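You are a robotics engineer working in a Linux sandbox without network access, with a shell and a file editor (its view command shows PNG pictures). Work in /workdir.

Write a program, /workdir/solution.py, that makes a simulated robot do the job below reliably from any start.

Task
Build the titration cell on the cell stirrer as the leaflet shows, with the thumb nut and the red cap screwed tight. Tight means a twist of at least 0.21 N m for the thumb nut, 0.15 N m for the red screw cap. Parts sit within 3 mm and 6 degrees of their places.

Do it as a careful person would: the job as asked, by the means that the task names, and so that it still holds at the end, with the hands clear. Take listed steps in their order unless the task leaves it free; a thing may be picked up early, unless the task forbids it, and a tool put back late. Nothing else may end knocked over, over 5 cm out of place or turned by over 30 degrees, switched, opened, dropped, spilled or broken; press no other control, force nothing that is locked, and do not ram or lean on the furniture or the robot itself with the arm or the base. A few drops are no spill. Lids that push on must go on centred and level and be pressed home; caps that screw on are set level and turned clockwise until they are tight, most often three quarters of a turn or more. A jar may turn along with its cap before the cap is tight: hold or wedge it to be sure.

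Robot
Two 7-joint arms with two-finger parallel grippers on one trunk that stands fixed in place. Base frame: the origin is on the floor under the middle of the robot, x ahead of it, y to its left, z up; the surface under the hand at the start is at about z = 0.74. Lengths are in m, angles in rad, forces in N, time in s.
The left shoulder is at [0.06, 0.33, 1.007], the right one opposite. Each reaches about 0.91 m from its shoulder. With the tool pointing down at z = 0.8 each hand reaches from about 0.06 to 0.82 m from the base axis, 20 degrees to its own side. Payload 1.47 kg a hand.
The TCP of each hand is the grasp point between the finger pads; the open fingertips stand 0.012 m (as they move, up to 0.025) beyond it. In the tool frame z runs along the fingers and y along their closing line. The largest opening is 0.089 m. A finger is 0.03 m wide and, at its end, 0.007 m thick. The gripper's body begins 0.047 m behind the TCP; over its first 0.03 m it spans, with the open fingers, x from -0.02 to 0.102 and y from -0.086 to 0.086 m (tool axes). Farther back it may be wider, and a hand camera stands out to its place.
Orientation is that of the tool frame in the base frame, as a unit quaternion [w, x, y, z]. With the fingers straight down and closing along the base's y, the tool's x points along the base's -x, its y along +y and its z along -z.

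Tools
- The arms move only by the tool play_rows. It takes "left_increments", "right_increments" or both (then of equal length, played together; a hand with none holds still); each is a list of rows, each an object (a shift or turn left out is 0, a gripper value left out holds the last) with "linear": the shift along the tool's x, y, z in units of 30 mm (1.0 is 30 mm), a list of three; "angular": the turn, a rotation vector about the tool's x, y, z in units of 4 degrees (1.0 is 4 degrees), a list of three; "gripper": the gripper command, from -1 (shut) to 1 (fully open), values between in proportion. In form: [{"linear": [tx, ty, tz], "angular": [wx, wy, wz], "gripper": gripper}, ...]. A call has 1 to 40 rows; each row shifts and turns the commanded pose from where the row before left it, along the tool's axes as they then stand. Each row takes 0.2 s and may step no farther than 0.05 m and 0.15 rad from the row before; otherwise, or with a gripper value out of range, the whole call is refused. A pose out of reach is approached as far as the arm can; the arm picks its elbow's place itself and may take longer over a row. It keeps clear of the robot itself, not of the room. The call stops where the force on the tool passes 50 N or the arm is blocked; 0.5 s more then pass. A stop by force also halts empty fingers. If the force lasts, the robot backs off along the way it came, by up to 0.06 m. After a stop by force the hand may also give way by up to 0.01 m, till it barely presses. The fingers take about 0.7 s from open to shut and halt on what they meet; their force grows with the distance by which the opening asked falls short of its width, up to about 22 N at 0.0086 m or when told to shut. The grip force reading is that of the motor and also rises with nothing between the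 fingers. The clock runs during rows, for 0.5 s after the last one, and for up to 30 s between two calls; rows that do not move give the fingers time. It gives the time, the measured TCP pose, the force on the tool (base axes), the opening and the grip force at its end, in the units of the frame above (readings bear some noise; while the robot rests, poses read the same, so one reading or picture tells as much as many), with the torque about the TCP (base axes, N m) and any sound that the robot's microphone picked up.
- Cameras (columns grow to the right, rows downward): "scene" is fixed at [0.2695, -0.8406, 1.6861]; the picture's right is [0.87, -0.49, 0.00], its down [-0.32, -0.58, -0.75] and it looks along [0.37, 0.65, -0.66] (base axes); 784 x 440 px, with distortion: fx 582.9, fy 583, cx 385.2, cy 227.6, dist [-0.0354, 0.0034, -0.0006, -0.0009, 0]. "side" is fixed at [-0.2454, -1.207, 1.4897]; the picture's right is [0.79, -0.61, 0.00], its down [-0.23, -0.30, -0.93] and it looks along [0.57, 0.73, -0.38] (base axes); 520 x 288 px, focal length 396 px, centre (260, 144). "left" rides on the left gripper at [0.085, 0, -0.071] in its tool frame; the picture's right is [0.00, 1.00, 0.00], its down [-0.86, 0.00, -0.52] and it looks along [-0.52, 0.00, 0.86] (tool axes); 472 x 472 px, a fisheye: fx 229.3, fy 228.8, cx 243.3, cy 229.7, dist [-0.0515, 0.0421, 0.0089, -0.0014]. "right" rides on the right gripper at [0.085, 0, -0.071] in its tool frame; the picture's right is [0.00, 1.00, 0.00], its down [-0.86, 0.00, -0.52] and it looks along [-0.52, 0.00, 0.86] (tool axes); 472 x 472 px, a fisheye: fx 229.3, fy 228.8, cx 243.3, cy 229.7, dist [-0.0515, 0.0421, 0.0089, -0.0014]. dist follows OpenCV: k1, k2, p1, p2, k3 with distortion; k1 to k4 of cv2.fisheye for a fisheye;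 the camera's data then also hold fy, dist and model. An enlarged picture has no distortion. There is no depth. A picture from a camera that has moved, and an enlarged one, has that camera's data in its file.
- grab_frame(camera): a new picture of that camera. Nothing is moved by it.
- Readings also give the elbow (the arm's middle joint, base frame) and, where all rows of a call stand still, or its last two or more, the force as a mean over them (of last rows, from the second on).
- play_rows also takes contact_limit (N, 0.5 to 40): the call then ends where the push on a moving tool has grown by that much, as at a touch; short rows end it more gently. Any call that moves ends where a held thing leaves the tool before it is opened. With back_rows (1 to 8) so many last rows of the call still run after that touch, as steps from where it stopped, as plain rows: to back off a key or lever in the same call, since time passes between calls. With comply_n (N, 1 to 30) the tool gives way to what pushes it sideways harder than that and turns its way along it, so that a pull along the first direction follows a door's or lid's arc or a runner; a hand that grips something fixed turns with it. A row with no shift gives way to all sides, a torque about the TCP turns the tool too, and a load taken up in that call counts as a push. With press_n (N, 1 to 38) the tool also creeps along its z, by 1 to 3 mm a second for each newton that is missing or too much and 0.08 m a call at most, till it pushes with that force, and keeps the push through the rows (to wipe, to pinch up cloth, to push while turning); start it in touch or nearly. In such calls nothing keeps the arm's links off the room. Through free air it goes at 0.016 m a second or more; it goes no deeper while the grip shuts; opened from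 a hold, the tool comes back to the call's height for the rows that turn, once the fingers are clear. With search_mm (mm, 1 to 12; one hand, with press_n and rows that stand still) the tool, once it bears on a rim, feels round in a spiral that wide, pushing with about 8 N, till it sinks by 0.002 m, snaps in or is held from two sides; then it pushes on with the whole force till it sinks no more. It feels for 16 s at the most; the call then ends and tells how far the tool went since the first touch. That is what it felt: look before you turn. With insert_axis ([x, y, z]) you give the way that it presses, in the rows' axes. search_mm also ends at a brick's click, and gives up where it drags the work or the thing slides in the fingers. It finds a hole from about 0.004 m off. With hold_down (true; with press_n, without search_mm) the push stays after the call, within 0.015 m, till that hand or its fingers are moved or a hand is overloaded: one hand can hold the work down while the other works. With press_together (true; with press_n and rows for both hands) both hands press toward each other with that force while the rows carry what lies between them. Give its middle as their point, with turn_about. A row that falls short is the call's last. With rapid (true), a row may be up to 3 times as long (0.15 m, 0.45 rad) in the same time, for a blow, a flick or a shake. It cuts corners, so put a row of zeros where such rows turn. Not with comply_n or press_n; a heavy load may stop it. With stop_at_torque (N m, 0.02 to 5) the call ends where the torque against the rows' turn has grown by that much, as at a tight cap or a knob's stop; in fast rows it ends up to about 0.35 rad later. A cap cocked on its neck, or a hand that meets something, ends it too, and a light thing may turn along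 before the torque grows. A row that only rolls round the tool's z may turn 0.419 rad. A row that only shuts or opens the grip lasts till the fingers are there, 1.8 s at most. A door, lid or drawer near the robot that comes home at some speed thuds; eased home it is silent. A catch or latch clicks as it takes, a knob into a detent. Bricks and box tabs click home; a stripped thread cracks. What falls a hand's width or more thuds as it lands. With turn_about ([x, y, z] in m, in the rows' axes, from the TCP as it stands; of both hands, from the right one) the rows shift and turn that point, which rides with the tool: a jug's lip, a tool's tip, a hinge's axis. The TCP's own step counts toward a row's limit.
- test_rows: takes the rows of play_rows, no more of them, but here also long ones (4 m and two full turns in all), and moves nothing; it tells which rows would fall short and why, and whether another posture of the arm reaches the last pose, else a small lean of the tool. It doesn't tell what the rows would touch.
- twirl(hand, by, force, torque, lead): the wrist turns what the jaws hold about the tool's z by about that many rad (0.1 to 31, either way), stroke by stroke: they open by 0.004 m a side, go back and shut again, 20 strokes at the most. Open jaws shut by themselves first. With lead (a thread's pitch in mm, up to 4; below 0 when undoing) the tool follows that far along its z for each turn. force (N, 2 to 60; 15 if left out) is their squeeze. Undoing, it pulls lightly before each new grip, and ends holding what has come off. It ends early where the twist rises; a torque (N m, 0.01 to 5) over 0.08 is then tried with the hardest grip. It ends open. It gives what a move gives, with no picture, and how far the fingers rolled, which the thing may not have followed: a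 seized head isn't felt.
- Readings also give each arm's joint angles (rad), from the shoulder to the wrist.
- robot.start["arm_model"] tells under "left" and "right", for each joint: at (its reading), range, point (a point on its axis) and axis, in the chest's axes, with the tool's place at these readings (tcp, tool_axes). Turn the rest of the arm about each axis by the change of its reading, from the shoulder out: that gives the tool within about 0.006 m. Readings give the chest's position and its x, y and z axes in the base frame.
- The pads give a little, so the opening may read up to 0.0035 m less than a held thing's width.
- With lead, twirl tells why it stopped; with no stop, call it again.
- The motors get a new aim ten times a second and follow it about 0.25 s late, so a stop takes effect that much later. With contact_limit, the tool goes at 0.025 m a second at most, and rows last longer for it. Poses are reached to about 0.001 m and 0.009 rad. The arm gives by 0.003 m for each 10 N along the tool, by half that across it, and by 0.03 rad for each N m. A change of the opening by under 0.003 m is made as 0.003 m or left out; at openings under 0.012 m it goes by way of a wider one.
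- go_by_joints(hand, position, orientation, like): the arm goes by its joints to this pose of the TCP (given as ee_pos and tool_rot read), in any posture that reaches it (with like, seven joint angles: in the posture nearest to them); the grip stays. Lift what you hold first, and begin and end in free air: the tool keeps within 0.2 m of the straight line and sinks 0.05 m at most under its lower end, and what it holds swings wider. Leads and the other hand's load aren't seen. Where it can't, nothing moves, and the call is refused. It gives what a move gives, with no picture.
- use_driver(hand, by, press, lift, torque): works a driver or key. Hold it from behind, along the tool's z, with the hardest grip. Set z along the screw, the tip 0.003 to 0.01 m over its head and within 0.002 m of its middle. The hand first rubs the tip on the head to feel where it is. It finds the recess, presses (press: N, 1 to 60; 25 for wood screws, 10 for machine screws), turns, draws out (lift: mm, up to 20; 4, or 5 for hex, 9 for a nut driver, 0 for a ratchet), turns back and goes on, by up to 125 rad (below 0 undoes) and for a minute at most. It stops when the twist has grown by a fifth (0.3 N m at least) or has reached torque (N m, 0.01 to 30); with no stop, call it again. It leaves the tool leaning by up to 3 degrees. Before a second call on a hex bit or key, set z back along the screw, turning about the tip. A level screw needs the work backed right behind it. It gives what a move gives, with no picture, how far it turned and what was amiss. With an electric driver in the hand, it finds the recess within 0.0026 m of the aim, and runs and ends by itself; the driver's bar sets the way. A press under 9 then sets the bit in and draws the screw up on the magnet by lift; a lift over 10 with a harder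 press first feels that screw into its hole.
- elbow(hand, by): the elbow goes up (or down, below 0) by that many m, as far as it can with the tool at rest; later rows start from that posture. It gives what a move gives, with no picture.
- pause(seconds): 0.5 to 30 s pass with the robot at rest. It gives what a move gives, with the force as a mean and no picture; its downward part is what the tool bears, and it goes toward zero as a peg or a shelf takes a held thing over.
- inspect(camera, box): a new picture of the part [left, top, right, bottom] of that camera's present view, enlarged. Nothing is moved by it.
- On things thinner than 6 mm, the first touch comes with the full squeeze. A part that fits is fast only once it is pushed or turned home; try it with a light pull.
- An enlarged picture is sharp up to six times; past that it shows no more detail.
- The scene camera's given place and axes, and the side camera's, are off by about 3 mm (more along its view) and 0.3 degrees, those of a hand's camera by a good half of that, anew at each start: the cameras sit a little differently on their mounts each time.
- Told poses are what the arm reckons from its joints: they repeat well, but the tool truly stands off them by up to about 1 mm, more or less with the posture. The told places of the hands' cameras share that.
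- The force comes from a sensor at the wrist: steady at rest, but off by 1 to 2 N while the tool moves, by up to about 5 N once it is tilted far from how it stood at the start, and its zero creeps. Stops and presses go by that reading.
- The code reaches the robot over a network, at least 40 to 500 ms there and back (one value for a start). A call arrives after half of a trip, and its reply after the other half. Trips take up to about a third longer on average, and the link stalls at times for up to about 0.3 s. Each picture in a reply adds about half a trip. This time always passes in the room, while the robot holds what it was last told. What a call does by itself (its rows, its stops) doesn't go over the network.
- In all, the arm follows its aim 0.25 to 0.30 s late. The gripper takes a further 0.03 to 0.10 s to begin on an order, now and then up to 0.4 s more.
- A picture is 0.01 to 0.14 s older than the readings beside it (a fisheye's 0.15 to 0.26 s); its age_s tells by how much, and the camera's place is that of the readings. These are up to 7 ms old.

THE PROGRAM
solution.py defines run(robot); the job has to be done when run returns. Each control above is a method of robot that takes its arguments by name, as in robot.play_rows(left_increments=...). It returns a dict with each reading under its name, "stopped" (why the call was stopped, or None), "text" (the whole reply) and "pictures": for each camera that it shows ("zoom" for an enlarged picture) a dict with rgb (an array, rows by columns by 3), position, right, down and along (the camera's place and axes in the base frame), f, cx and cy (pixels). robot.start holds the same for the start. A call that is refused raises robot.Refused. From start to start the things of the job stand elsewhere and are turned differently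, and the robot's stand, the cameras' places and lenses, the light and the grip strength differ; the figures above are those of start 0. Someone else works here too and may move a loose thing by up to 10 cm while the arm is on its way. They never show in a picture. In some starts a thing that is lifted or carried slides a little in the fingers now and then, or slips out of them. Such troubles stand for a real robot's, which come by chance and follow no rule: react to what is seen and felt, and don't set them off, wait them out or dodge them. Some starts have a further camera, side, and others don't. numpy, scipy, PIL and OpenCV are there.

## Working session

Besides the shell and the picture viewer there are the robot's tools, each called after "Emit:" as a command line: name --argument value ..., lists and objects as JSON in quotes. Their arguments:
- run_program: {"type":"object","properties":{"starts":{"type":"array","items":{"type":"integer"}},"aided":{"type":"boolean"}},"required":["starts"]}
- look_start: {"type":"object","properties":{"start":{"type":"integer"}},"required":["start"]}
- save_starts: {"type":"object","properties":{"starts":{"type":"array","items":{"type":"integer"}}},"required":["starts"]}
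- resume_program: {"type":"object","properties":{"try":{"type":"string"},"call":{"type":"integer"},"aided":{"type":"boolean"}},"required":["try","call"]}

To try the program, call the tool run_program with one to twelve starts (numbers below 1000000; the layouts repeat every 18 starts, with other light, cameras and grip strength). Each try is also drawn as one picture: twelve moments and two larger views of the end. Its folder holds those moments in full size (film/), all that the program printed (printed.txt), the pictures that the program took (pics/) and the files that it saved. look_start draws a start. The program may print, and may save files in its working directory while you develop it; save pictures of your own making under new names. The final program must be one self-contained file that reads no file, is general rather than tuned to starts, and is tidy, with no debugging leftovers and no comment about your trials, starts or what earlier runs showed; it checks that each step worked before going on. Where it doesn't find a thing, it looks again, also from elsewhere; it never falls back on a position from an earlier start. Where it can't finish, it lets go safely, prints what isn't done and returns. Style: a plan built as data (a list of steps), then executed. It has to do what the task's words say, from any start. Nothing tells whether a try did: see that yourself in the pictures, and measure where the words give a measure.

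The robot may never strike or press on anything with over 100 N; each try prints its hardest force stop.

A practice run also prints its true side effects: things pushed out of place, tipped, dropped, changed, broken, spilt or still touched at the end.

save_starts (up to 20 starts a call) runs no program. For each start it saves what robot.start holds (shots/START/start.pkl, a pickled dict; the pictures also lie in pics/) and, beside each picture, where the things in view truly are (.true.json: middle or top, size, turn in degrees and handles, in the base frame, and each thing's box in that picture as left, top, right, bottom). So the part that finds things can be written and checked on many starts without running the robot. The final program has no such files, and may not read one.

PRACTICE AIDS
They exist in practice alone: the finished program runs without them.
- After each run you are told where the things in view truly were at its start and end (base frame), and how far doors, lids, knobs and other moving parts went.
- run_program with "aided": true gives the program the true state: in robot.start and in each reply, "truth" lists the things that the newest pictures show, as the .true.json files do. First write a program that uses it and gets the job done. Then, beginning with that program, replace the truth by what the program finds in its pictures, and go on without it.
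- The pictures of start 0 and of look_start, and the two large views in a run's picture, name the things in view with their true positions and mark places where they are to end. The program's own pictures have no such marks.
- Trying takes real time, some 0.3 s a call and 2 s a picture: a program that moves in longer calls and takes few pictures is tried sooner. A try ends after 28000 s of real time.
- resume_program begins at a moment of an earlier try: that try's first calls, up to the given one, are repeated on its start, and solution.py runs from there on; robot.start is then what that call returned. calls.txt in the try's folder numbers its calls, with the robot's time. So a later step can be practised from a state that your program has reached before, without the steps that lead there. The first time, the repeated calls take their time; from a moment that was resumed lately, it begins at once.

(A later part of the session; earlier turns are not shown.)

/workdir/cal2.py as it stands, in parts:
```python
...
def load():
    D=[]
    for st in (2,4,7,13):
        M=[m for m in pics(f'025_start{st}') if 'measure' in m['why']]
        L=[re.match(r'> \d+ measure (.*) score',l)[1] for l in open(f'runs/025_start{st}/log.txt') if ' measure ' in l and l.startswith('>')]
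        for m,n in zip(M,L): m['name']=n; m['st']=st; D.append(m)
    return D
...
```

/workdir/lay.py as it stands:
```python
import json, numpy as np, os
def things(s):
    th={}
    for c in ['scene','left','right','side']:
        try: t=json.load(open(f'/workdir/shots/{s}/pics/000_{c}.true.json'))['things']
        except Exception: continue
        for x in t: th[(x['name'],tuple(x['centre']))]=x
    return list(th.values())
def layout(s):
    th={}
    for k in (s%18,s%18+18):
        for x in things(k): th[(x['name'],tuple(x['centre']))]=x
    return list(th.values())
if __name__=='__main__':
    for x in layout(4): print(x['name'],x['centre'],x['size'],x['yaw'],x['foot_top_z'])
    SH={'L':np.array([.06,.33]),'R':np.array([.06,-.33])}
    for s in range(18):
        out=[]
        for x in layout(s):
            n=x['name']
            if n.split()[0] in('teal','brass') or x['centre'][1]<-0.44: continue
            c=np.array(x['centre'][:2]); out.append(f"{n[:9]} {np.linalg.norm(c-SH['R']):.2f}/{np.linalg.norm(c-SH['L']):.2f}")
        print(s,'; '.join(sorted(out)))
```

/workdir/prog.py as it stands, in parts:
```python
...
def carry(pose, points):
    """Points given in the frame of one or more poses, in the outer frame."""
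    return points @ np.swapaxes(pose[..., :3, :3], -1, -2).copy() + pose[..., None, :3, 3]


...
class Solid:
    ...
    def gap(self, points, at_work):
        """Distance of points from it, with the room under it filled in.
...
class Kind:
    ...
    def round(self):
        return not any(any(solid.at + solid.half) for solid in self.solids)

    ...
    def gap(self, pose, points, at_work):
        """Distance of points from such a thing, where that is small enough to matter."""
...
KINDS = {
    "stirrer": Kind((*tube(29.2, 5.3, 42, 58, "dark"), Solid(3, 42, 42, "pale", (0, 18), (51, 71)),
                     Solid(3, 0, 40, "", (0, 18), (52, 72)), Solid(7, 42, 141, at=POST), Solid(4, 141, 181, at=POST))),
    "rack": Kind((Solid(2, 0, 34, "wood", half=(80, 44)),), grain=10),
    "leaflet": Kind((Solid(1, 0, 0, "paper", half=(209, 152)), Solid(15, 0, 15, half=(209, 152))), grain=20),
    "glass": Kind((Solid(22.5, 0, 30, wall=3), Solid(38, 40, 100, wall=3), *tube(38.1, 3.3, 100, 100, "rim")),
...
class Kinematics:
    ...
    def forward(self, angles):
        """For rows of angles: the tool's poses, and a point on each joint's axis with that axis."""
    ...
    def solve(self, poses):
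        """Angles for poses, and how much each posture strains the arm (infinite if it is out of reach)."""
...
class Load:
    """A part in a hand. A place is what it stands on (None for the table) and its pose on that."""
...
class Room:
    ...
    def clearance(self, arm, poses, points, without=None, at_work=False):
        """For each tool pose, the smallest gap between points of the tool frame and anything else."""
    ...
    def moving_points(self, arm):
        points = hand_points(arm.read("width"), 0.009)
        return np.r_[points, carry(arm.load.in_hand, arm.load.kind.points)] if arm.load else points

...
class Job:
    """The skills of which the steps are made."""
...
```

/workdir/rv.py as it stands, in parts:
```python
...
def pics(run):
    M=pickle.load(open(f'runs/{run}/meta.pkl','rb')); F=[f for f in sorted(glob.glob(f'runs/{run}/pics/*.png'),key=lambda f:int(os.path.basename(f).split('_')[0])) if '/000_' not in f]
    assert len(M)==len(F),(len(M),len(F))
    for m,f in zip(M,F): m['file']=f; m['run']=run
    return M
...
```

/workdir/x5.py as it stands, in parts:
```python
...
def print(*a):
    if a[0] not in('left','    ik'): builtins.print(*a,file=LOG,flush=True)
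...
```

```bash
cd /workdir; cat harness.py; cat trk.py; cat lg.sh; ./lg.sh 055_start9 235 262 220
```

```text
# ======== development harness (not part of the final program)
import pickle as _pk, time as _tm, traceback as _tb, sys as _sys
TN={'stirrer':'cell stirrer','rack':'electrode holder','leaflet':'cell leaflet','glass':'glass cell body','disc':'stirring disc','lid':'cell lid','thumb nut':'thumb nut','red cap':'red screw cap','generator':'generator electrode','septum':'rubber septum','wide sleeve':'wide joint sleeve','left sleeve':'narrow joint sleeve','right sleeve':'narrow joint sleeve','black electrode':'black indicator electrode','gas tube':'gas inlet tube','drying tube':'orange drying tube'}
_LOG=open('log.txt','w'); _PICS=[]; _S={'job':None,'n':0,'truth':None}
def _log(*a): print(*a,file=_LOG,flush=True)
def _r(x,n=1): return np.round(np.asarray(x,float),n).tolist()
def _tpose(t,name):
    p=pose_of([t['centre'][0],t['centre'][1],t['foot_top_z'][0]])@spin(np.radians(t['yaw']))
    return p@pose_of((0,-0.018,0)) if name in('lid','stirrer') else p
def _vs(name,pose,truth=None):
    if ' at ' in name and pose is not None: return 'cen '+_cen(name.partition(' at ')[0],pose@KINDS[name].frame)
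    ts=[t for t in (truth or _S['truth'] or []) if t['name']==TN[name]]
    if not ts or pose is None: return ''
    t=min(ts,key=lambda t:norm(_tpose(t,name)[:3,3]-pose[:3,3])); q=_tpose(t,name)
    return f"err {_r((pose-q)[:3,3]*1e3)} tilt {t['tilt']}"+('' if KINDS[name].round else f" yaw {np.degrees(rotvec_of(inverse(q)@pose)[2]):.1f}")
class _Spy:
    def __init__(s,r): s.r=r; s.start=r.start; s.Refused=r.Refused
    def __getattr__(s,k):
        def f(**a):
            _S['n']+=1
            try: r=getattr(s.r,k)(**a)
            except s.Refused as e: _log('  REFUSED',k,e); raise
            h=a.get('hand') or a.get('camera') or ('left' if 'left_increments' in a else 'right' if 'right_increments' in a else _S.get('h','left')); _S['h']=h
            if k=='grab_frame': _S['truth']=r.get('truth'); _PICS.append(dict(n=_S['n'],why=[],truth=r.get('truth'),load=None))
            elif k=='inspect':
                _S['truth']=r.get('truth'); j=_S['job']; arm=[x for x in j.arms if x.side==h][0]
                arm.readings.update(r); p=r['pictures']['zoom' if k=='inspect' else h]
                _PICS.append(dict({x:v for x,v in p.items() if x!='rgb'},png=cv2.imencode('.png',p['rgb'])[1] if 0 else None,n=_S['n'],side=h,tool=arm.pose,width=float(arm.read('width')),truth=r.get('truth'),where=dict(j.where),load=arm.load and arm.load.name,in_hand=arm.load and arm.load.in_hand,on=dict(j.room.on),mount=arm.mount,white=arm.white,why=[f.name for f in _tb.extract_stack()[-7:-1]],step=_S.get('step')))
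            else:
                rows=a.get(h+'_increments') or []
                o={x[:5]:v for x,v in a.items() if x in('contact_limit','press_n','stop_at_torque','force','torque','by','search_mm')}
                if rows and 'gripper' in rows[0]: o['grip']=round((rows[0]['gripper']+1)*44.5,1)
                extra=' | '.join(l for l in r['text'].split('\n') if l and not l.startswith(('left_','right_','chest','time_s','left joints','right joints','stops so','stopped')))
                _log(f"  {_S['n']} t{r['time_s']:.0f} {h[0]} {k[:4]}{len(rows) or ''} {o or ''} p{_r(np.array(r[h+'_ee_pos'])*1e3)} d{_r((np.array(r[h+'_ee_pos'])-[x for x in _S['job'].arms if x.side==h][0].aim[:3,3])*1e3) if k!='go_by_joints' else ''} F{_r(r[h+'_wrist_force'])} T{_r(r[h+'_wrist_torque'],2)} w{r[h+'_width']*1e3:.1f}/{r[h+'_finger_force']:.0f} j3 {r[h+'_joint angles'][2]:.2f}",('STOP '+r['stopped'][:110]) if r['stopped'] else '',extra[:200])
            return r
        return f
def _wrap(cls,name,after):
    f=getattr(cls,name)
    def g(*a,**k):
        t=_tm.process_time()
        try: r=f(*a,**k)
        except Trouble as e: _log('!',name,'Trouble:',e); raise
        after(r,_tm.process_time()-t,*a); return r
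    setattr(cls,name,g)
def _desc(g): return f"lean {np.degrees(np.arctan2(g[2,0],-g[2,2])):.0f} head {np.degrees(np.arctan2(g[1,0],g[0,0])):.0f} p{_r(g[:3,3]*1e3)}"
_refine=refine
def refine(*a,**k):
    r=_refine(*a,**k); _S['fit']=r; return r
_likeness=likeness
def likeness(*a,**k):
    r=_likeness(*a,**k); _S['like']=r[0]; return r
_cheapest=cheapest
def cheapest(options,c):
    options=list(options); _S['cost']=min([o[0] for o in options],default=np.inf); return _cheapest(options,c)
_wrap(Job,'measure',lambda r,t,j,arm,name,*a:_log(f"> {_S['n']} measure {name} score {_S['fit'][1]:.2f}/{_S['like']:.2f} moved {_r((_S['fit'][0]-j.where[name])[:2,3]*1e3)} head {np.degrees(np.arctan2(arm.pose[1,0],arm.pose[0,0])):.0f}",_vs(name,_S['fit'][0]),'| hold '+_vs(arm.load.name,arm.pose@arm.load.in_hand) if arm.load else ''))
_wrap(Room,'plan_calibration',lambda r,t,ro,arm:_log(f"> calibration {r[0]} {len(r[1])} cost {_S['cost']:.1f} cpu {t:.1f}"))
_wrap(Calibrate,'__call__',lambda r,t,s,j:_log(f"> camera {s.side}",*[(_r((a.mount-MOUNT)[:3,3]*1e3),_r(np.degrees(rotvec_of(a.mount@inverse(MOUNT))),2)) for a in j.arms if a.side==s.side]))
def _cen(name,pose):
    "error of the box centre against the truth, and tilt"
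    ts=[t for t in (_S['truth'] or []) if t['name']==TN[name]]
    c=carry(pose,np.array([[0,0.018*(name=='lid'),KINDS[name].height/2]]))[0]
    s=f"tilt {np.degrees(np.arccos(min(1,pose[2,2]))):.0f}"
    if not ts: return s
    t=min(ts,key=lambda t:norm(t['centre']-c))
    return f"{_r((c-t['centre'])*1e3)} {s}/{t['tilt']}"+('' if KINDS[name].round else f" yaw {(np.degrees(np.arctan2(pose[1,0],pose[0,0]))-t['yaw']+180)%360-180:.1f}")
def _ch(f):
    def g(j,arm):
        old=arm.load.in_hand; f(j,arm); n=arm.load.name
        _log(f"> {_S['n']} hold {n} was {_cen(n,arm.pose@old)} fit {_S['fit'][1]:.2f} {_cen(n,_S['fit'][0])} head {np.degrees(np.arctan2(arm.pose[1,0],arm.pose[0,0])):.0f} w {arm.read('width')*1e3:.1f}")
    return g
Job.check_hold=_ch(Job.check_hold)
_wrap(Arm,'sink_to',lambda r,t,*a:_S.__setitem__('short',r-0.008))
_wrap(Job,'lower',lambda r,t,j,arm,*a:_log(f"> {_S['n']} lower short {_S['short']*1e3:.1f}",r))
_wrap(Job,'search_again',lambda r,t,j,v,name,*a:_log(f"> {_S['n']} search {name} {r[1]:.2f} moved {_r((r[0]-j.where[name])[:2,3]*1e3,0)} cpu {t:.1f}",_vs(name,r[0])))
_wrap(Job,'recover',lambda r,t,j:_log(f"> {_S['n']} RECOVERED"))
_wrap(Job,'look_into',lambda r,t,j,arm,n:_log(f"> {_S['n']} offset {r} {_r((j.where[n]-j.where['glass'])[:2,3]*1e3)} fit {_S['fit'][1]:.2f}",_vs(n,j.where[n])))
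_wrap(Job,'retrieve',lambda r,t,j,n:_log(f"> {_S['n']} RETRIEVED {n} cpu {t:.1f}"))
_wrap(Job,'trace',lambda r,t,j,arm:_log(f"> {_S['n']} TRACED lost {[n for n in (*LOOSE,*RACKED) if not j.room.stance(n)]}"))
_wrap(Room,'plan_layover',lambda r,t,ro,name,*a:(r is not None or t>10) and _log(f"> LAYOVER {name} {r is not None and (_r(r[:3,3]*1e3,0),_r(r[:3,2],2))} cost {_S['cost']:.1f} cpu {t:.1f}"))
_ff=fit_fallen
def fit_fallen(v,name,near):
    r=_ff(v,name,near)
    if near[2,3]<TABLE+0.01: _log(f"> {_S['n']} FALLEN {name} views {len(v)} near {_r(near[:2,3]*1e3,0)} {r[1]:.2f}",_cen(name,r[0]))
    return r
_wrap(Arm,'twist',lambda r,t,*a:_log(f"  twist {r:.3f}"))
_wrap(Room,'plan_transfer',lambda r,t,ro,name,*a:_log(f"> plan {name} {r[0].side} cost {_S['cost']:.1f} {_desc(r[1])} cpu {t:.1f}"))
_wrap(Room,'plan_seating',lambda r,t,ro,arm,seat,*a:_log(f"> seating {_desc(seat@inverse(r))} cost {_S['cost']:.1f}"))
_wrap(Room,'plan_strokes',lambda r,t,ro,name,*a:_log(f"> strokes {name} {r[0].side} cost {_S['cost']:.1f} {_desc(r[1])} stroke {r[2]:.2f} cpu {t:.1f}"))
_wrap(Room,'route',lambda r,t,*a:t>1.5 and _log(f"> route {len(r)} cpu {t:.1f}"))
_wrap(Job,'seek',lambda r,t,j,arm,name,*a:_log(f"> SEEK {name} {_r(j.where[name][:3,3]*1e3)}",_vs(name,j.where[name])))
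for _c in (Survey,Calibrate,Fit,Drop,Centre,Screw):
    def _mk(f):
        def g(s,*a,**k):
            _S['step']=str(s); _log('==',s,'call',_S['n'])
            try: return f(s,*a,**k)
            except Trouble as e: _log('!! TROUBLE',_S['n'],e); print('T',_S['n'],str(e)[:60]); raise
        return g
    _c.__call__=_mk(_c.__call__)
_rec=Job.recover
def _recover(j):
    for arm in j.arms:
        if arm.load and not arm.holds:
            arm.robot.grab_frame(camera='scene'); _log('!! LOST',arm.load.name,_r(arm.pose[:3,3]*1e3),[t for t in _S['truth'] or [] if t['name']==TN[arm.load.name]])
    _rec(j)
Job.recover=_recover
_init=Job.__init__
def _i(s,r): _init(s,r); _S['job']=s
Job.__init__=_i
_run=run
def run(robot):
    try: _run(_Spy(robot))
    except Exception as e: _log(_tb.format_exc()); print('EXC',_S.get('step'),repr(e)[:150])
    finally: _pk.dump(_PICS,open('meta.pkl','wb'))
"trk.py RUN name... : changes of true places over a run"
import sys,pickle,numpy as np
M=pickle.load(open(f'runs/{sys.argv[1]}/meta.pkl','rb')); last={}
for m in M:
    for t in m['truth'] or []:
        if any(k in t['name'] for k in sys.argv[2:]):
            c=np.array(t['centre'])
            if t['name'] not in last or np.abs(c-last[t['name']]).max()>0.0011: print(m['n'],m.get('step'),t['name'],t['centre'],t['yaw'],t['tilt']); last[t['name']]=c
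#!/bin/bash
# lg.sh run [from to]: summary lines, or all lines of a call range
if [ -z "$2" ]; then grep -v '^  ' runs/$1/log.txt | cut -c1-150; else awk -v a=$2 -v b=$3 '{n=($1==">")?$2:$1; if (n+0==n && n!="") cur=n} cur>=a && cur<=b' runs/$1/log.txt | sed -e 's/STOP stopped in row/STOP r/; s/ ([a-z]* hand): the force on the tool changed.*/ touch/; s/; the commanded.*//; s/ j3 [-0-9.]*//' | cut -c1-${4:-200}; fi
  235 t379 r play1  p[568.0, -299.9, 893.2] d[0.4, -0.1, -0.3] F[0.3, -0.2, -0.1] T[0.02, 0.05, 0.0] w14.3/24  
  236 t384 r play24 {'conta': 2.5} p[567.9, -299.6, 863.8] d[0.3, 0.2, 0.3] F[0.2, 0.1, 0.0] T[-0.01, 0.02, -0.02] w14.3/25  
  237 t387 r play10 {'conta': 5.0} p[568.1, -299.8, 843.5] d[0.5, 0.0, 8.0] F[0.2, -0.3, 0.3] T[0.03, 0.04, -0.01] w14.3/25 STOP r 9 touch
> 237 lower short -0.0 True
  238 t388 r play1 {'grip': 20.0} p[568.1, -299.8, 843.5] d[0.0, 0.0, 0.0] F[0.3, 0.0, 0.2] T[-0.01, 0.04, -0.01] w19.6/0  
  239 t390 r play6  p[568.2, -299.9, 888.7] d[0.1, -0.1, 0.2] F[0.4, 0.0, 0.0] T[0.0, 0.06, -0.01] w19.6/0  
> 239 RECOVERED
== fit the lid call 239
> plan lid left cost 2.2 lean 20 head -70 p[-1.5, -22.3, 51.0] cpu 0.5
  240 t393 r go_b  p[220.2, -330.4, 1150.1] d F[0.4, -0.1, 0.2] T[0.02, 0.07, 0.0] w19.6/0  
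  241 t396 l go_b  p[720.6, 274.0, 1069.0] d F[0.6, -0.3, -0.2] T[0.02, 0.06, 0.01] w25.5/0  
  242 t397 l paus  p[720.2, 273.9, 1069.3] d[-0.1, 0.1, -0.2] F[0.6, -0.1, 0.1] T[-0.01, 0.06, 0.01] w25.5/0  
  244 t399 l play1 {'grip': 28.0} p[720.2, 273.9, 1069.3] d[-0.1, 0.1, -0.2] F[0.6, -0.1, -0.1] T[-0.02, 0.07, 0.01] w28.4/0  
  245 t400 l go_b  p[803.9, 258.0, 888.8] d F[0.3, 0.2, -0.4] T[-0.06, 0.0, 0.01] w28.4/0  
  246 t401 l paus  p[804.0, 258.5, 889.3] d[0.1, 0.3, 0.3] F[0.3, -0.1, -0.3] T[-0.02, 0.0, 0.02] w28.4/0  
> 247 measure lid score 0.41/0.48 moved [-0.8, 1.5] head -3 err [1.8, 1.2, -0.0] tilt 0 yaw -0.4 
  248 t402 l play1  p[802.6, 258.9, 888.7] d[-0.3, -0.5, -0.3] F[0.4, -0.2, -0.1] T[0.0, 0.03, 0.03] w28.4/0  
  249 t406 l play17 {'conta': 6.0} p[803.3, 259.2, 809.1] d[0.4, -0.2, 0.1] F[0.2, -0.1, -0.2] T[-0.01, -0.01, 0.02] w28.4/0  
  250 t409 l play7 {'conta': 6.0} p[802.9, 259.3, 791.2] d[-0.0, -0.1, 0.2] F[0.4, -0.2, -0.3] T[-0.01, 0.02, 0.03] w28.4/0  
  251 t410 l play1 {'grip': 0.0} p[803.0, 259.2, 791.3] d[0.1, -0.2, 0.3] F[0.3, 0.0, 0.1] T[-0.04, 0.03, 0.01] w16.7/25  
  252 t411 l play3  p[802.3, 259.1, 811.0] d[-0.6, -0.3, 0.0] F[0.8, -0.1, -1.1] T[-0.02, 0.06, 0.02] w16.7/24  
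> seating lean 20 head 91 p[597.2, 127.9, 926.3] cost 0.4
  253 t412 l go_b  p[802.2, 258.5, 841.1] d F[0.2, 0.2, -1.2] T[-0.06, -0.04, 0.01] w16.7/25  
  254 t415 l go_b  p[538.4, 67.3, 1074.3] d F[0.5, 0.2, -1.4] T[0.05, 0.04, 0.01] w16.7/25  
  255 t416 l paus  p[538.3, 67.3, 1074.3] d[0.5, 0.0, 0.0] F[0.6, 0.3, -1.2] T[0.03, 0.05, 0.02] w16.7/24  
> 256 measure stirrer score 0.44/0.52 moved [2.1, 0.2] head 90 err [1.6, 0.5, 0.0] tilt 0 yaw -0.6 | hold err [1.2, 1.0, 0.9] tilt 1 yaw 0.3
  257 t418 l paus  p[538.3, 67.3, 1074.2] d[0.5, 0.0, -0.1] F[0.5, 0.3, -1.3] T[0.04, 0.05, 0.01] w16.7/25  
> 258 hold lid was [1.3, 0.9, 0.3] tilt 0/1 yaw 0.3 fit 0.23 [1.0, 1.0, -0.1] tilt 0/1 yaw -0.1 head 90 w 16.7
  259 t419 l go_b  p[599.5, 128.4, 985.3] d F[0.6, 0.4, -1.0] T[0.0, 0.04, 0.02] w16.7/25  
  260 t420 l play1  p[599.2, 128.4, 984.2] d[-0.1, 0.3, -0.1] F[0.1, 0.2, -1.1] T[0.03, -0.01, -0.01] w16.7/25  
  261 t425 l play24 {'conta': 2.5} p[599.0, 129.0, 953.4] d[-0.3, 0.9, -0.9] F[1.0, -0.4, -1.0] T[-0.01, 0.07, 0.06] w16.7/26  
  262 t427 l play4 {'conta': 5.0} p[599.1, 129.0, 935.5] d[-0.2, 0.9, -0.8] F[0.7, -0.1, -0.8] T[-0.01, 0.06, 0.04] w16.7/24  
```

```bash
cd /workdir; cat rv.py; cat tp.py; ls runs | tr '\n' ' '
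```

```text
"helpers to replay the pictures of a run"
import sys,time,pickle,glob,json,os
os.environ['OMP_NUM_THREADS']='1'
exec(open('prog.py').read())
from ortho import hcat,vcat,sv
TN={'stirrer':'cell stirrer','rack':'electrode holder','leaflet':'cell leaflet','glass':'glass cell body','disc':'stirring disc','lid':'cell lid','thumb nut':'thumb nut','red cap':'red screw cap','generator':'generator electrode','septum':'rubber septum','wide sleeve':'wide joint sleeve','left sleeve':'narrow joint sleeve','right sleeve':'narrow joint sleeve','black electrode':'black indicator electrode','gas tube':'gas inlet tube','drying tube':'orange drying tube'}
def pics(run):
    M=pickle.load(open(f'runs/{run}/meta.pkl','rb')); F=[f for f in sorted(glob.glob(f'runs/{run}/pics/*.png'),key=lambda f:int(os.path.basename(f).split('_')[0])) if '/000_' not in f]
    assert len(M)==len(F),(len(M),len(F))
    for m,f in zip(M,F): m['file']=f; m['run']=run
    return M
def rgb(m): return np.ascontiguousarray(cv2.imread(m['file'])[...,::-1])
def view(m,cam=None,screened=True,load=True):
    T=m['tool']; sc=[carry(T,lattice(b.min(0)-MM,b.max(0)+MM)) for b in [*finger_boxes(m['width']),PALM]] if screened else []
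    if screened and load and m['load']: sc+=[carry(T@m['in_hand'],so.hull()) for so in KINDS[m['load']].body]
    v=View(dict(m,rgb=rgb(m)),T@m.get('mount',MOUNT),sc,m['white']); v.rgb=rgb(m); return v
def tpose(m,name,near=None):
    ts=[t for t in m['truth'] or [] if t['name']==TN[name]]
    out=[]
    for t in ts:
        p=pose_of([t['centre'][0],t['centre'][1],t['foot_top_z'][0]])@spin(np.radians(t['yaw'])); out.append(p@pose_of((0,-0.018,0)) if name in('lid','stirrer') else p)
    if near is not None: out.sort(key=lambda p:norm(p[:3,3]-near[:3,3]))
    return out[0] if out else None
def draw(im,v,edges,pose,col=(255,0,255),n=64):
    for so in edges:
        for z in {so.top,so.bottom}:
            P=np.c_[so.outline(n)[0],np.full(n,z*MM)]; u=carry(v.lens,carry(pose,P)); u=u[u[:,2]>0]; u=u[:,:2]/u[:,2:]
            for a in u:
                if abs(a).max()<2000: cv2.circle(im,tuple(a.round().astype(int)),1,col,-1)
    return im
def bright(im,g=0.7): return (255*(im/255.)**g).astype(np.uint8)
def grid(ims,c,size=None):
    if size: ims=[cv2.resize(i,(size,size),interpolation=cv2.INTER_AREA) for i in ims]
    sv(vcat([hcat(ims[i:i+c]) for i in range(0,len(ims),c)]))
def lab(im,t): cv2.putText(im,str(t),(4,20),0,0.7,(255,255,0),2); return im
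def fullview(m,name):
    ro=Room([]); ro.where.update(m['where']); T=m['tool']
    sc=[carry(T,lattice(b.min(0)-MM,b.max(0)+MM)) for b in [*finger_boxes(m['width']),PALM]]
    if m['load']: sc+=[carry(T@m['in_hand'],so.hull()) for so in KINDS[m['load']].body]
    v=View(dict(m,rgb=rgb(m)),T@m['mount'],sc+ro.screens(name),m['white']); v.rgb=rgb(m); return v
def masked(v): return (bright(v.rgb)*(0.45+0.55*v.open[...,None])).astype(np.uint8)
import sys,time,pickle
exec(open('prog.py').read())
from lay import layout
TN={'stirrer':'cell stirrer','rack':'electrode holder','glass':'glass cell body','disc':'stirring disc','lid':'cell lid','thumb nut':'thumb nut','red cap':'red screw cap','generator':'generator electrode'}
LEAF={0:(.897,-.09),1:(.878,-.202),2:(.839,-.02),3:(.913,-.109),5:(.864,-.127),6:(.859,-.132),7:(.888,-.088),8:(.829,-.019),9:(.82,-.142),10:(.806,-.147),12:(.83,-.08),13:(.789,-.061)}
class Fake:
    class Refused(Exception): pass
    def __init__(s,n): s.start=pickle.load(open(f'shots/{n}/start.pkl','rb'))
def world(job,s):
    for t in layout(s):
        for n,tn in TN.items():
            if t['name']==tn:
                p=pose_of([*t['centre'][:2],TABLE])
                if not KINDS[n].round: p=p@spin(np.radians(t['yaw']))
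                job.where[n]=p@pose_of((0,-0.018,0)) if n in('lid','stirrer') else p
        if t['name']=='rubber septum': rk=pose_of([*t['centre'][:2],TABLE])@spin(np.radians(t['yaw']))@pose_of((-.06,.026,0))
    job.where['rack']=rk
    for n,sl in RACKED.items(): job.where[n]=pose_of(carry(rk,MM*np.array([sl]))[0])
    far=max(carry(p,KINDS[n].points)[:,0].max() for n,p in job.where.items() if p[1,3]<0.1)
    job.where['leaflet']=pose_of((*LEAF.get(s,(max(far+0.095,0.79),-0.1)),TABLE))@spin(-np.pi/2)@LEAFLET_STANCE
def setp(arm,pose,q=None):
    if q is None: q=arm.kinematics.solve(pose[None])[0][0]
    r=arm.readings; h=arm.side; r[h+'_ee_pos']=pose[:3,3]; r[h+'_tool_rot']=np.roll(Rotation.from_matrix(pose[:3,:3]).as_quat(),1); r[h+'_joint angles']=q; r[h+'_elbow']=arm.kinematics.forward(q[None])[1][0,3]
N=[0]
def sw(a,p,q): N[0]+=1; setp(a,p,q)
Arm.swing=sw
Arm.rest=lambda a:None
Arm.open_to=lambda a,w:a.readings.__setitem__(a.side+'_width',min(w,0.089))
_ch=cheapest; C=[0]
def cheapest(o,c): o=list(o); C[0]=min(x[0] for x in o); return _ch(o,c)
def fol(a,poses,**k): setp(a,poses[-1]); a.aim=poses[-1]; return False
Arm.follow=fol; Arm.ease=lambda a,i:None; Arm.look=lambda *a:type('V',(),{'white':0}); Arm.press_along=lambda *a:None
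Arm.swing=lambda a,p,q:(sw(a,p,q),setattr(a,'aim',p))
Job.measure=lambda j,a,n:j.where[n]; Job.review=lambda j,a,s:bool(j.overlook(a,s)); Job.check_hold=lambda *a:None
def co(j,a,n,g): fol(a,[j.where[n]@g]); a.open_to(KINDS[n].grip.width*MM); return inverse(g)
def lo(j,a,g,d): j.go(a,j.room.above(a,lift(d)@g)); fol(a,[g]); return True
Job.close_on=co; Job.lower=lo
LI=[]
def li(j,a,n):
    j.go(a,j.room.vantage(a,j.room.over(a,"glass"),n)); j.where[n]=pose_of(LI.pop(0) if LI else (0,0,0))@j.where['glass']@lift(0.004); return n
Job.look_into=li
_pt=Room.plan_transfer
def pt(r,n,*a): x=_pt(r,n,*a); out.append(f"{n[:2]} {x[0].side[0]}{d(x[1])}"+(f"h{np.degrees(np.arctan2(x[1][1,0],x[1][0,0])):.0f}" if n=='lid' else '')+f":{C[0]:.0f}"); return x
Room.plan_transfer=pt
_pl=Room.plan_layover
def pl(r,n,*a):
    t=time.time(); x=_pl(r,n,*a)
    if x is not None: out.append(f"LAY({x[0,3]:.2f},{x[1,3]:.2f}{'' if x[2,2]>.9 else ',lying'} {C[0]:.0f} {time.time()-t:.0f}s)")
    return x
Room.plan_layover=pl
def d(g): return f"{np.degrees(np.arctan2(g[2,0],-g[2,2])):.0f}"
if __name__=='__main__':
  for s in map(int,sys.argv[1].split(',')) if len(sys.argv)>1 else range(18):
    job=Job(Fake(s)); out=[]; t0=time.time(); N[0]=0; room=job.room
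    try:
        for arm in job.arms:
            for spot in SURVEY_SPOTS[arm.side]: job.overlook(arm,spot)
            job.park(arm)
        world(job,s); room.on.update(dict.fromkeys(RACKED,'rack'))
        for st in PLAN:
            if isinstance(st,(Fit,Calibrate)): st(job)
            elif isinstance(st,Centre):
                O=[MM*np.array([r*np.cos(a),r*np.sin(a),0]) for r,a in ((9.5,s),(5,s+2),(4,s+4))]+[np.zeros(3)]
                LI[:]=O; st(job)
            elif isinstance(st,Screw):
                n=st.part; arm,g,stroke=room.plan_strokes(n,lift(-7*MM)@job.where[n]); out.append(f"S {arm.side[0]}{d(g)}/{stroke:.1f}")
                job.make_way_for(arm); job.go(arm,room.above(arm,lift(.015)@job.where[n]@g)); job.where[n]=lift(-7*MM)@job.where[n]
        for arm in job.arms: job.park(arm)
    except Trouble as e: out.append('TROUBLE '+str(e))
    print(s,'|'.join(out),flush=True)
002_start0 003_start16 004_start11 005_start11 006_start11 008_start4 009_start13 009_start4 010_start4 011_start4 012_start4 013_start4 014_start0 014_start1 014_start10 014_start12 014_start13 014_start2 014_start3 014_start5 014_start6 014_start7 014_start8 014_start9 015_start13 015_start4 016_start4 017_start13 017_start2 017_start4 018_start2 019_start2 020_start2 021_start2 022_start2 023_start2 024_start2 024_start4 025_start13 025_start2 025_start4 025_start7 026_start2 026_start4 027_start2 028_start1 028_start3 028_start4 028_start5 028_start6 028_start7 029_start4 030_start18 030_start20 030_start23 030_start26 030_start27 030_start28 030_start29 030_start30 030_start31 030_start32 030_start33 030_start35 031_start36 031_start37 031_start39 031_start40 031_start42 031_start43 031_start44 031_start49 031_start50 031_start51 031_start52 031_start53 032_start14 032_start4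 033_start14 033_start4 034_start14 034_start4 035_start2 035_start4 035_start7 036_start2 036_start4 036_start7 037_start13 037_start4 037_start7 039_start51 040_start54 040_start55 040_start56 040_start57 040_start58 040_start59 040_start62 040_start63 040_start64 040_start68 040_start69 040_start71 042_start69 043_start13 043_start2 043_start4 043_start7 044_start72 044_start75 044_start78 044_start79 044_start80 044_start81 044_start82 044_start83 044_start84 044_start85 044_start87 044_start88 045_start100 045_start101 045_start102 045_start103 045_start104 045_start105 045_start106 045_start107 045_start108 045_start109 045_start110 045_start111 046_start100 046_start103 046_start105 047_start103 049_start103 050_start103 051_start0 051_start11 051_start13 051_start16 051_start2 051_start4 051_start5 051_start7 052_start1 052_start10 052_start15 052_start4 053_start13 053_start2 053_start4 053_start7 054_start13 055_start0 055_start11 055_start16 055_start3 055_start5 055_start9 
```

```bash
cd /workdir; python trk.py 055_start9 stirr "cell body" "cell lid" | head -40; cat > q1.py <<'E'
from rv import *
M=pics('055_start9')
for m in M:
    if 200<m['n']<275: print(m['n'],m['why'][-3:],[ (t['name'][:10],t['centre'],t['yaw']) for t in m['truth'] if t['name'] in('stirring disc','glass cell body','cell stirrer')])
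E
python q1.py
```

```text
4 find the kit cell stirrer [0.583, 0.09, 0.831] 161.0 0
4 find the kit glass cell body [0.378, 0.037, 0.79] 12.0 0
4 find the kit stirring disc [0.667, -0.077, 0.745] -43.0 0
4 find the kit cell lid [0.765, 0.276, 0.76] 66.0 0
77 fit the glass glass cell body [0.518, 0.168, 0.898] 82.0 0
85 fit the glass glass cell body [0.589, 0.107, 0.832] 82.0 0
103 None stirring disc [0.634, 0.029, 0.745] 76.0 180
171 fit the disc stirring disc [0.453, -0.06, 0.745] 57.0 180
184 fit the disc stirring disc [0.561, 0.119, 0.938] 77.0 179
192 fit the disc stirring disc [0.587, 0.106, 0.791] 75.0 180
225 centre the disc stirring disc [0.589, 0.107, 0.791] 75.0 180
256 fit the lid stirring disc [0.582, 0.1, 0.791] 79.0 180
256 fit the lid cell lid [0.522, 0.029, 1.043] 160.0 1
268 fit the lid cell lid [0.584, 0.09, 0.896] 160.0 0
886 fit the black electrode cell stirrer [0.585, 0.089, 0.831] 162.0 0
886 fit the black electrode stirring disc [0.584, 0.101, 0.791] 80.0 180
886 fit the black electrode cell lid [0.586, 0.089, 0.896] 161.0 0
203 ['overlook', 'look', 'call'] [('cell stirr', [0.583, 0.09, 0.831], 161.0), ('glass cell', [0.589, 0.107, 0.832], 82.0), ('stirring d', [0.587, 0.106, 0.791], 75.0)]
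207 ['measure', 'look', 'call'] [('cell stirr', [0.583, 0.09, 0.831], 161.0), ('glass cell', [0.589, 0.107, 0.832], 82.0), ('stirring d', [0.587, 0.106, 0.791], 75.0)]
217 ['measure', 'look', 'call'] [('cell stirr', [0.583, 0.09, 0.831], 161.0), ('glass cell', [0.589, 0.107, 0.832], 82.0), ('stirring d', [0.587, 0.106, 0.791], 75.0)]
225 ['measure', 'look', 'call'] [('cell stirr', [0.583, 0.09, 0.831], 161.0), ('glass cell', [0.589, 0.107, 0.832], 82.0), ('stirring d', [0.589, 0.107, 0.791], 75.0)]
227 ['look_into', 'look', 'call'] [('cell stirr', [0.583, 0.09, 0.831], 161.0), ('glass cell', [0.589, 0.107, 0.832], 82.0), ('stirring d', [0.589, 0.107, 0.791], 75.0)]
233 ['measure', 'look', 'call'] [('cell stirr', [0.583, 0.09, 0.831], 161.0), ('glass cell', [0.589, 0.107, 0.832], 82.0), ('stirring d', [0.589, 0.107, 0.791], 75.0)]
243 ['overlook', 'look', 'call'] [('cell stirr', [0.583, 0.09, 0.831], 161.0), ('glass cell', [0.589, 0.107, 0.832], 82.0), ('stirring d', [0.589, 0.107, 0.791], 75.0)]
247 ['measure', 'look', 'call'] [('cell stirr', [0.583, 0.09, 0.831], 161.0), ('glass cell', [0.589, 0.107, 0.832], 82.0), ('stirring d', [0.589, 0.107, 0.791], 75.0)]
256 ['measure', 'look', 'call'] [('cell stirr', [0.583, 0.09, 0.831], 161.0), ('glass cell', [0.589, 0.107, 0.832], 84.0), ('stirring d', [0.582, 0.1, 0.791], 79.0)]
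258 ['check_hold', 'look', 'call'] [('cell stirr', [0.583, 0.09, 0.831], 161.0), ('glass cell', [0.589, 0.107, 0.832], 84.0), ('stirring d', [0.582, 0.1, 0.791], 79.0)]
268 ['measure', 'look', 'call'] [('cell stirr', [0.583, 0.09, 0.831], 161.0), ('glass cell', [0.589, 0.107, 0.832], 84.0), ('stirring d', [0.582, 0.1, 0.791], 79.0)]
271 ['overlook', 'look', 'call'] [('cell stirr', [0.583, 0.09, 0.831], 161.0), ('glass cell', [0.589, 0.107, 0.832], 84.0), ('stirring d', [0.582, 0.1, 0.791], 79.0)]
```

```bash
cd /workdir; cat > q2.py <<'E'
from rv import *
import pickle
M=pics('055_start9'); a=[m for m in M if m['n']==247][0]; b=[m for m in M if m['n']==256][0]
class F: start=pickle.load(open('shots/9/start.pkl','rb'))
job=Job(F); arm=job.arms[0]; job.where.update(b['where']); 
T1=b['tool']; T0=a['tool'].copy(); T0[:3,3]=(.8022,.2585,.8411)
arm.load=Load('lid',b['in_hand'],None); arm.readings['left_width']=0.0167
q=arm.kinematics.solve(np.array([T0,T1]))[0]; print(q.round(2))
tools=arm.kinematics.forward(np.linspace(q[0],q[1],60))[0]
pts=job.room.moving_points(arm)
g=job.room.clearance(arm,tools,pts)
for t,x in zip(tools[::2],g[::2]):
    L=t@arm.load.in_hand
    print((t[:3,3]*1e3).round(),round(x*1e3,1),(L[:3,3]*1e3).round(),np.degrees(np.arccos(L[2,2])).round(), {n:round(KINDS[n].gap(job.where[n],carry(t,pts).astype(np.float32),False).min()*1e3) for n in('glass','stirrer')})
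print(job.where['glass'][:3,3],carry(job.where['stirrer'],np.array([[0,.068,.181]])))
E
python q2.py; grep -n "^ *25[34]" runs/055_start9/calls.txt | cut -c1-600
```

```text
[[ 0.1   0.86  0.    1.26 -0.02  0.67  0.05]
 [ 0.64  0.45  0.    1.14 -0.29  1.77  2.19]]
[802. 259. 841.] 25.0 [782. 269. 790.] 0.0 {'glass': 25, 'stirrer': 25}
[797. 247. 848.] 25.0 [776. 255. 797.] 1.0 {'glass': 25, 'stirrer': 25}
[791. 235. 855.] 25.0 [768. 242. 804.] 3.0 {'glass': 25, 'stirrer': 25}
[785. 224. 861.] 25.0 [761. 229. 811.] 4.0 {'glass': 25, 'stirrer': 25}
[779. 213. 868.] 25.0 [754. 217. 818.] 5.0 {'glass': 25, 'stirrer': 25}
[772. 202. 875.] 25.0 [746. 204. 826.] 6.0 {'glass': 25, 'stirrer': 25}
[765. 192. 883.] 25.0 [738. 193. 833.] 7.0 {'glass': 25, 'stirrer': 25}
[757. 183. 890.] 25.0 [730. 182. 841.] 8.0 {'glass': 25, 'stirrer': 25}
[750. 173. 897.] 25.0 [721. 171. 849.] 8.0 {'glass': 25, 'stirrer': 25}
[742. 164. 904.] 25.0 [713. 160. 857.] 9.0 {'glass': 25, 'stirrer': 25}
[734. 156. 912.] 17.3 [704. 150. 864.] 10.0 {'glass': 17, 'stirrer': 25}
[725. 148. 920.] 16.5 [696. 141. 872.] 10.0 {'glass': 17, 'stirrer': 25}
[716. 140. 927.] 18.3 [687. 131. 880.] 10.0 {'glass': 18, 'stirrer': 25}
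[708. 133. 935.] 18.2 [678. 123. 888.] 11.0 {'glass': 18, 'stirrer': 25}
[698. 126. 943.] 21.5 [669. 114. 896.] 11.0 {'glass': 21, 'stirrer': 25}
[689. 119. 951.] 25.0 [661. 107. 904.] 11.0 {'glass': 25, 'stirrer': 25}
[680. 113. 959.] 25.0 [652.  99. 912.] 11.0 {'glass': 25, 'stirrer': 25}
[670. 107. 967.] 25.0 [643.  92. 920.] 11.0 {'glass': 25, 'stirrer': 25}
[660. 102. 975.] 25.0 [634.  86. 929.] 10.0 {'glass': 25, 'stirrer': 25}
[650.  97. 983.] 25.0 [625.  80. 937.] 10.0 {'glass': 25, 'stirrer': 25}
[640.  92. 992.] 25.0 [616.  74. 945.] 9.0 {'glass': 25, 'stirrer': 25}
[ 630.   88. 1000.] 25.0 [606.  69. 953.] 9.0 {'glass': 25, 'stirrer': 25}
[ 620.   84. 1009.] 25.0 [597.  65. 961.] 8.0 {'glass': 25, 'stirrer': 25}
[ 609.   81. 1017.] 25.0 [588.  61. 969.] 7.0 {'glass': 25, 'stirrer': 25}
[ 598.   78. 1026.] 25.0 [579.  57. 977.] 6.0 {'glass': 25, 'stirrer': 25}
[ 588.   75. 1035.] 25.0 [570.  54. 986.] 5.0 {'glass': 25, 'stirrer': 25}
[ 577.   73. 1043.] 25.0 [561.  52. 994.] 4.0 {'glass': 25, 'stirrer': 25}
[ 566.   71. 1052.] 25.0 [ 552.   50. 1002.] 3.0 {'glass': 25, 'stirrer': 25}
[ 555.   69. 1061.] 25.0 [ 543.   48. 1010.] 2.0 {'glass': 25, 'stirrer': 25}
[ 544.   68. 1070.] 25.0 [ 534.   47. 1019.] 1.0 {'glass': 25, 'stirrer': 25}
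[0.58833804 0.10728667 0.782     ] [[0.56552784 0.04322658 0.921     ]]
253:253 412.1 s go_by_joints
254:254 415.4 s go_by_joints
```

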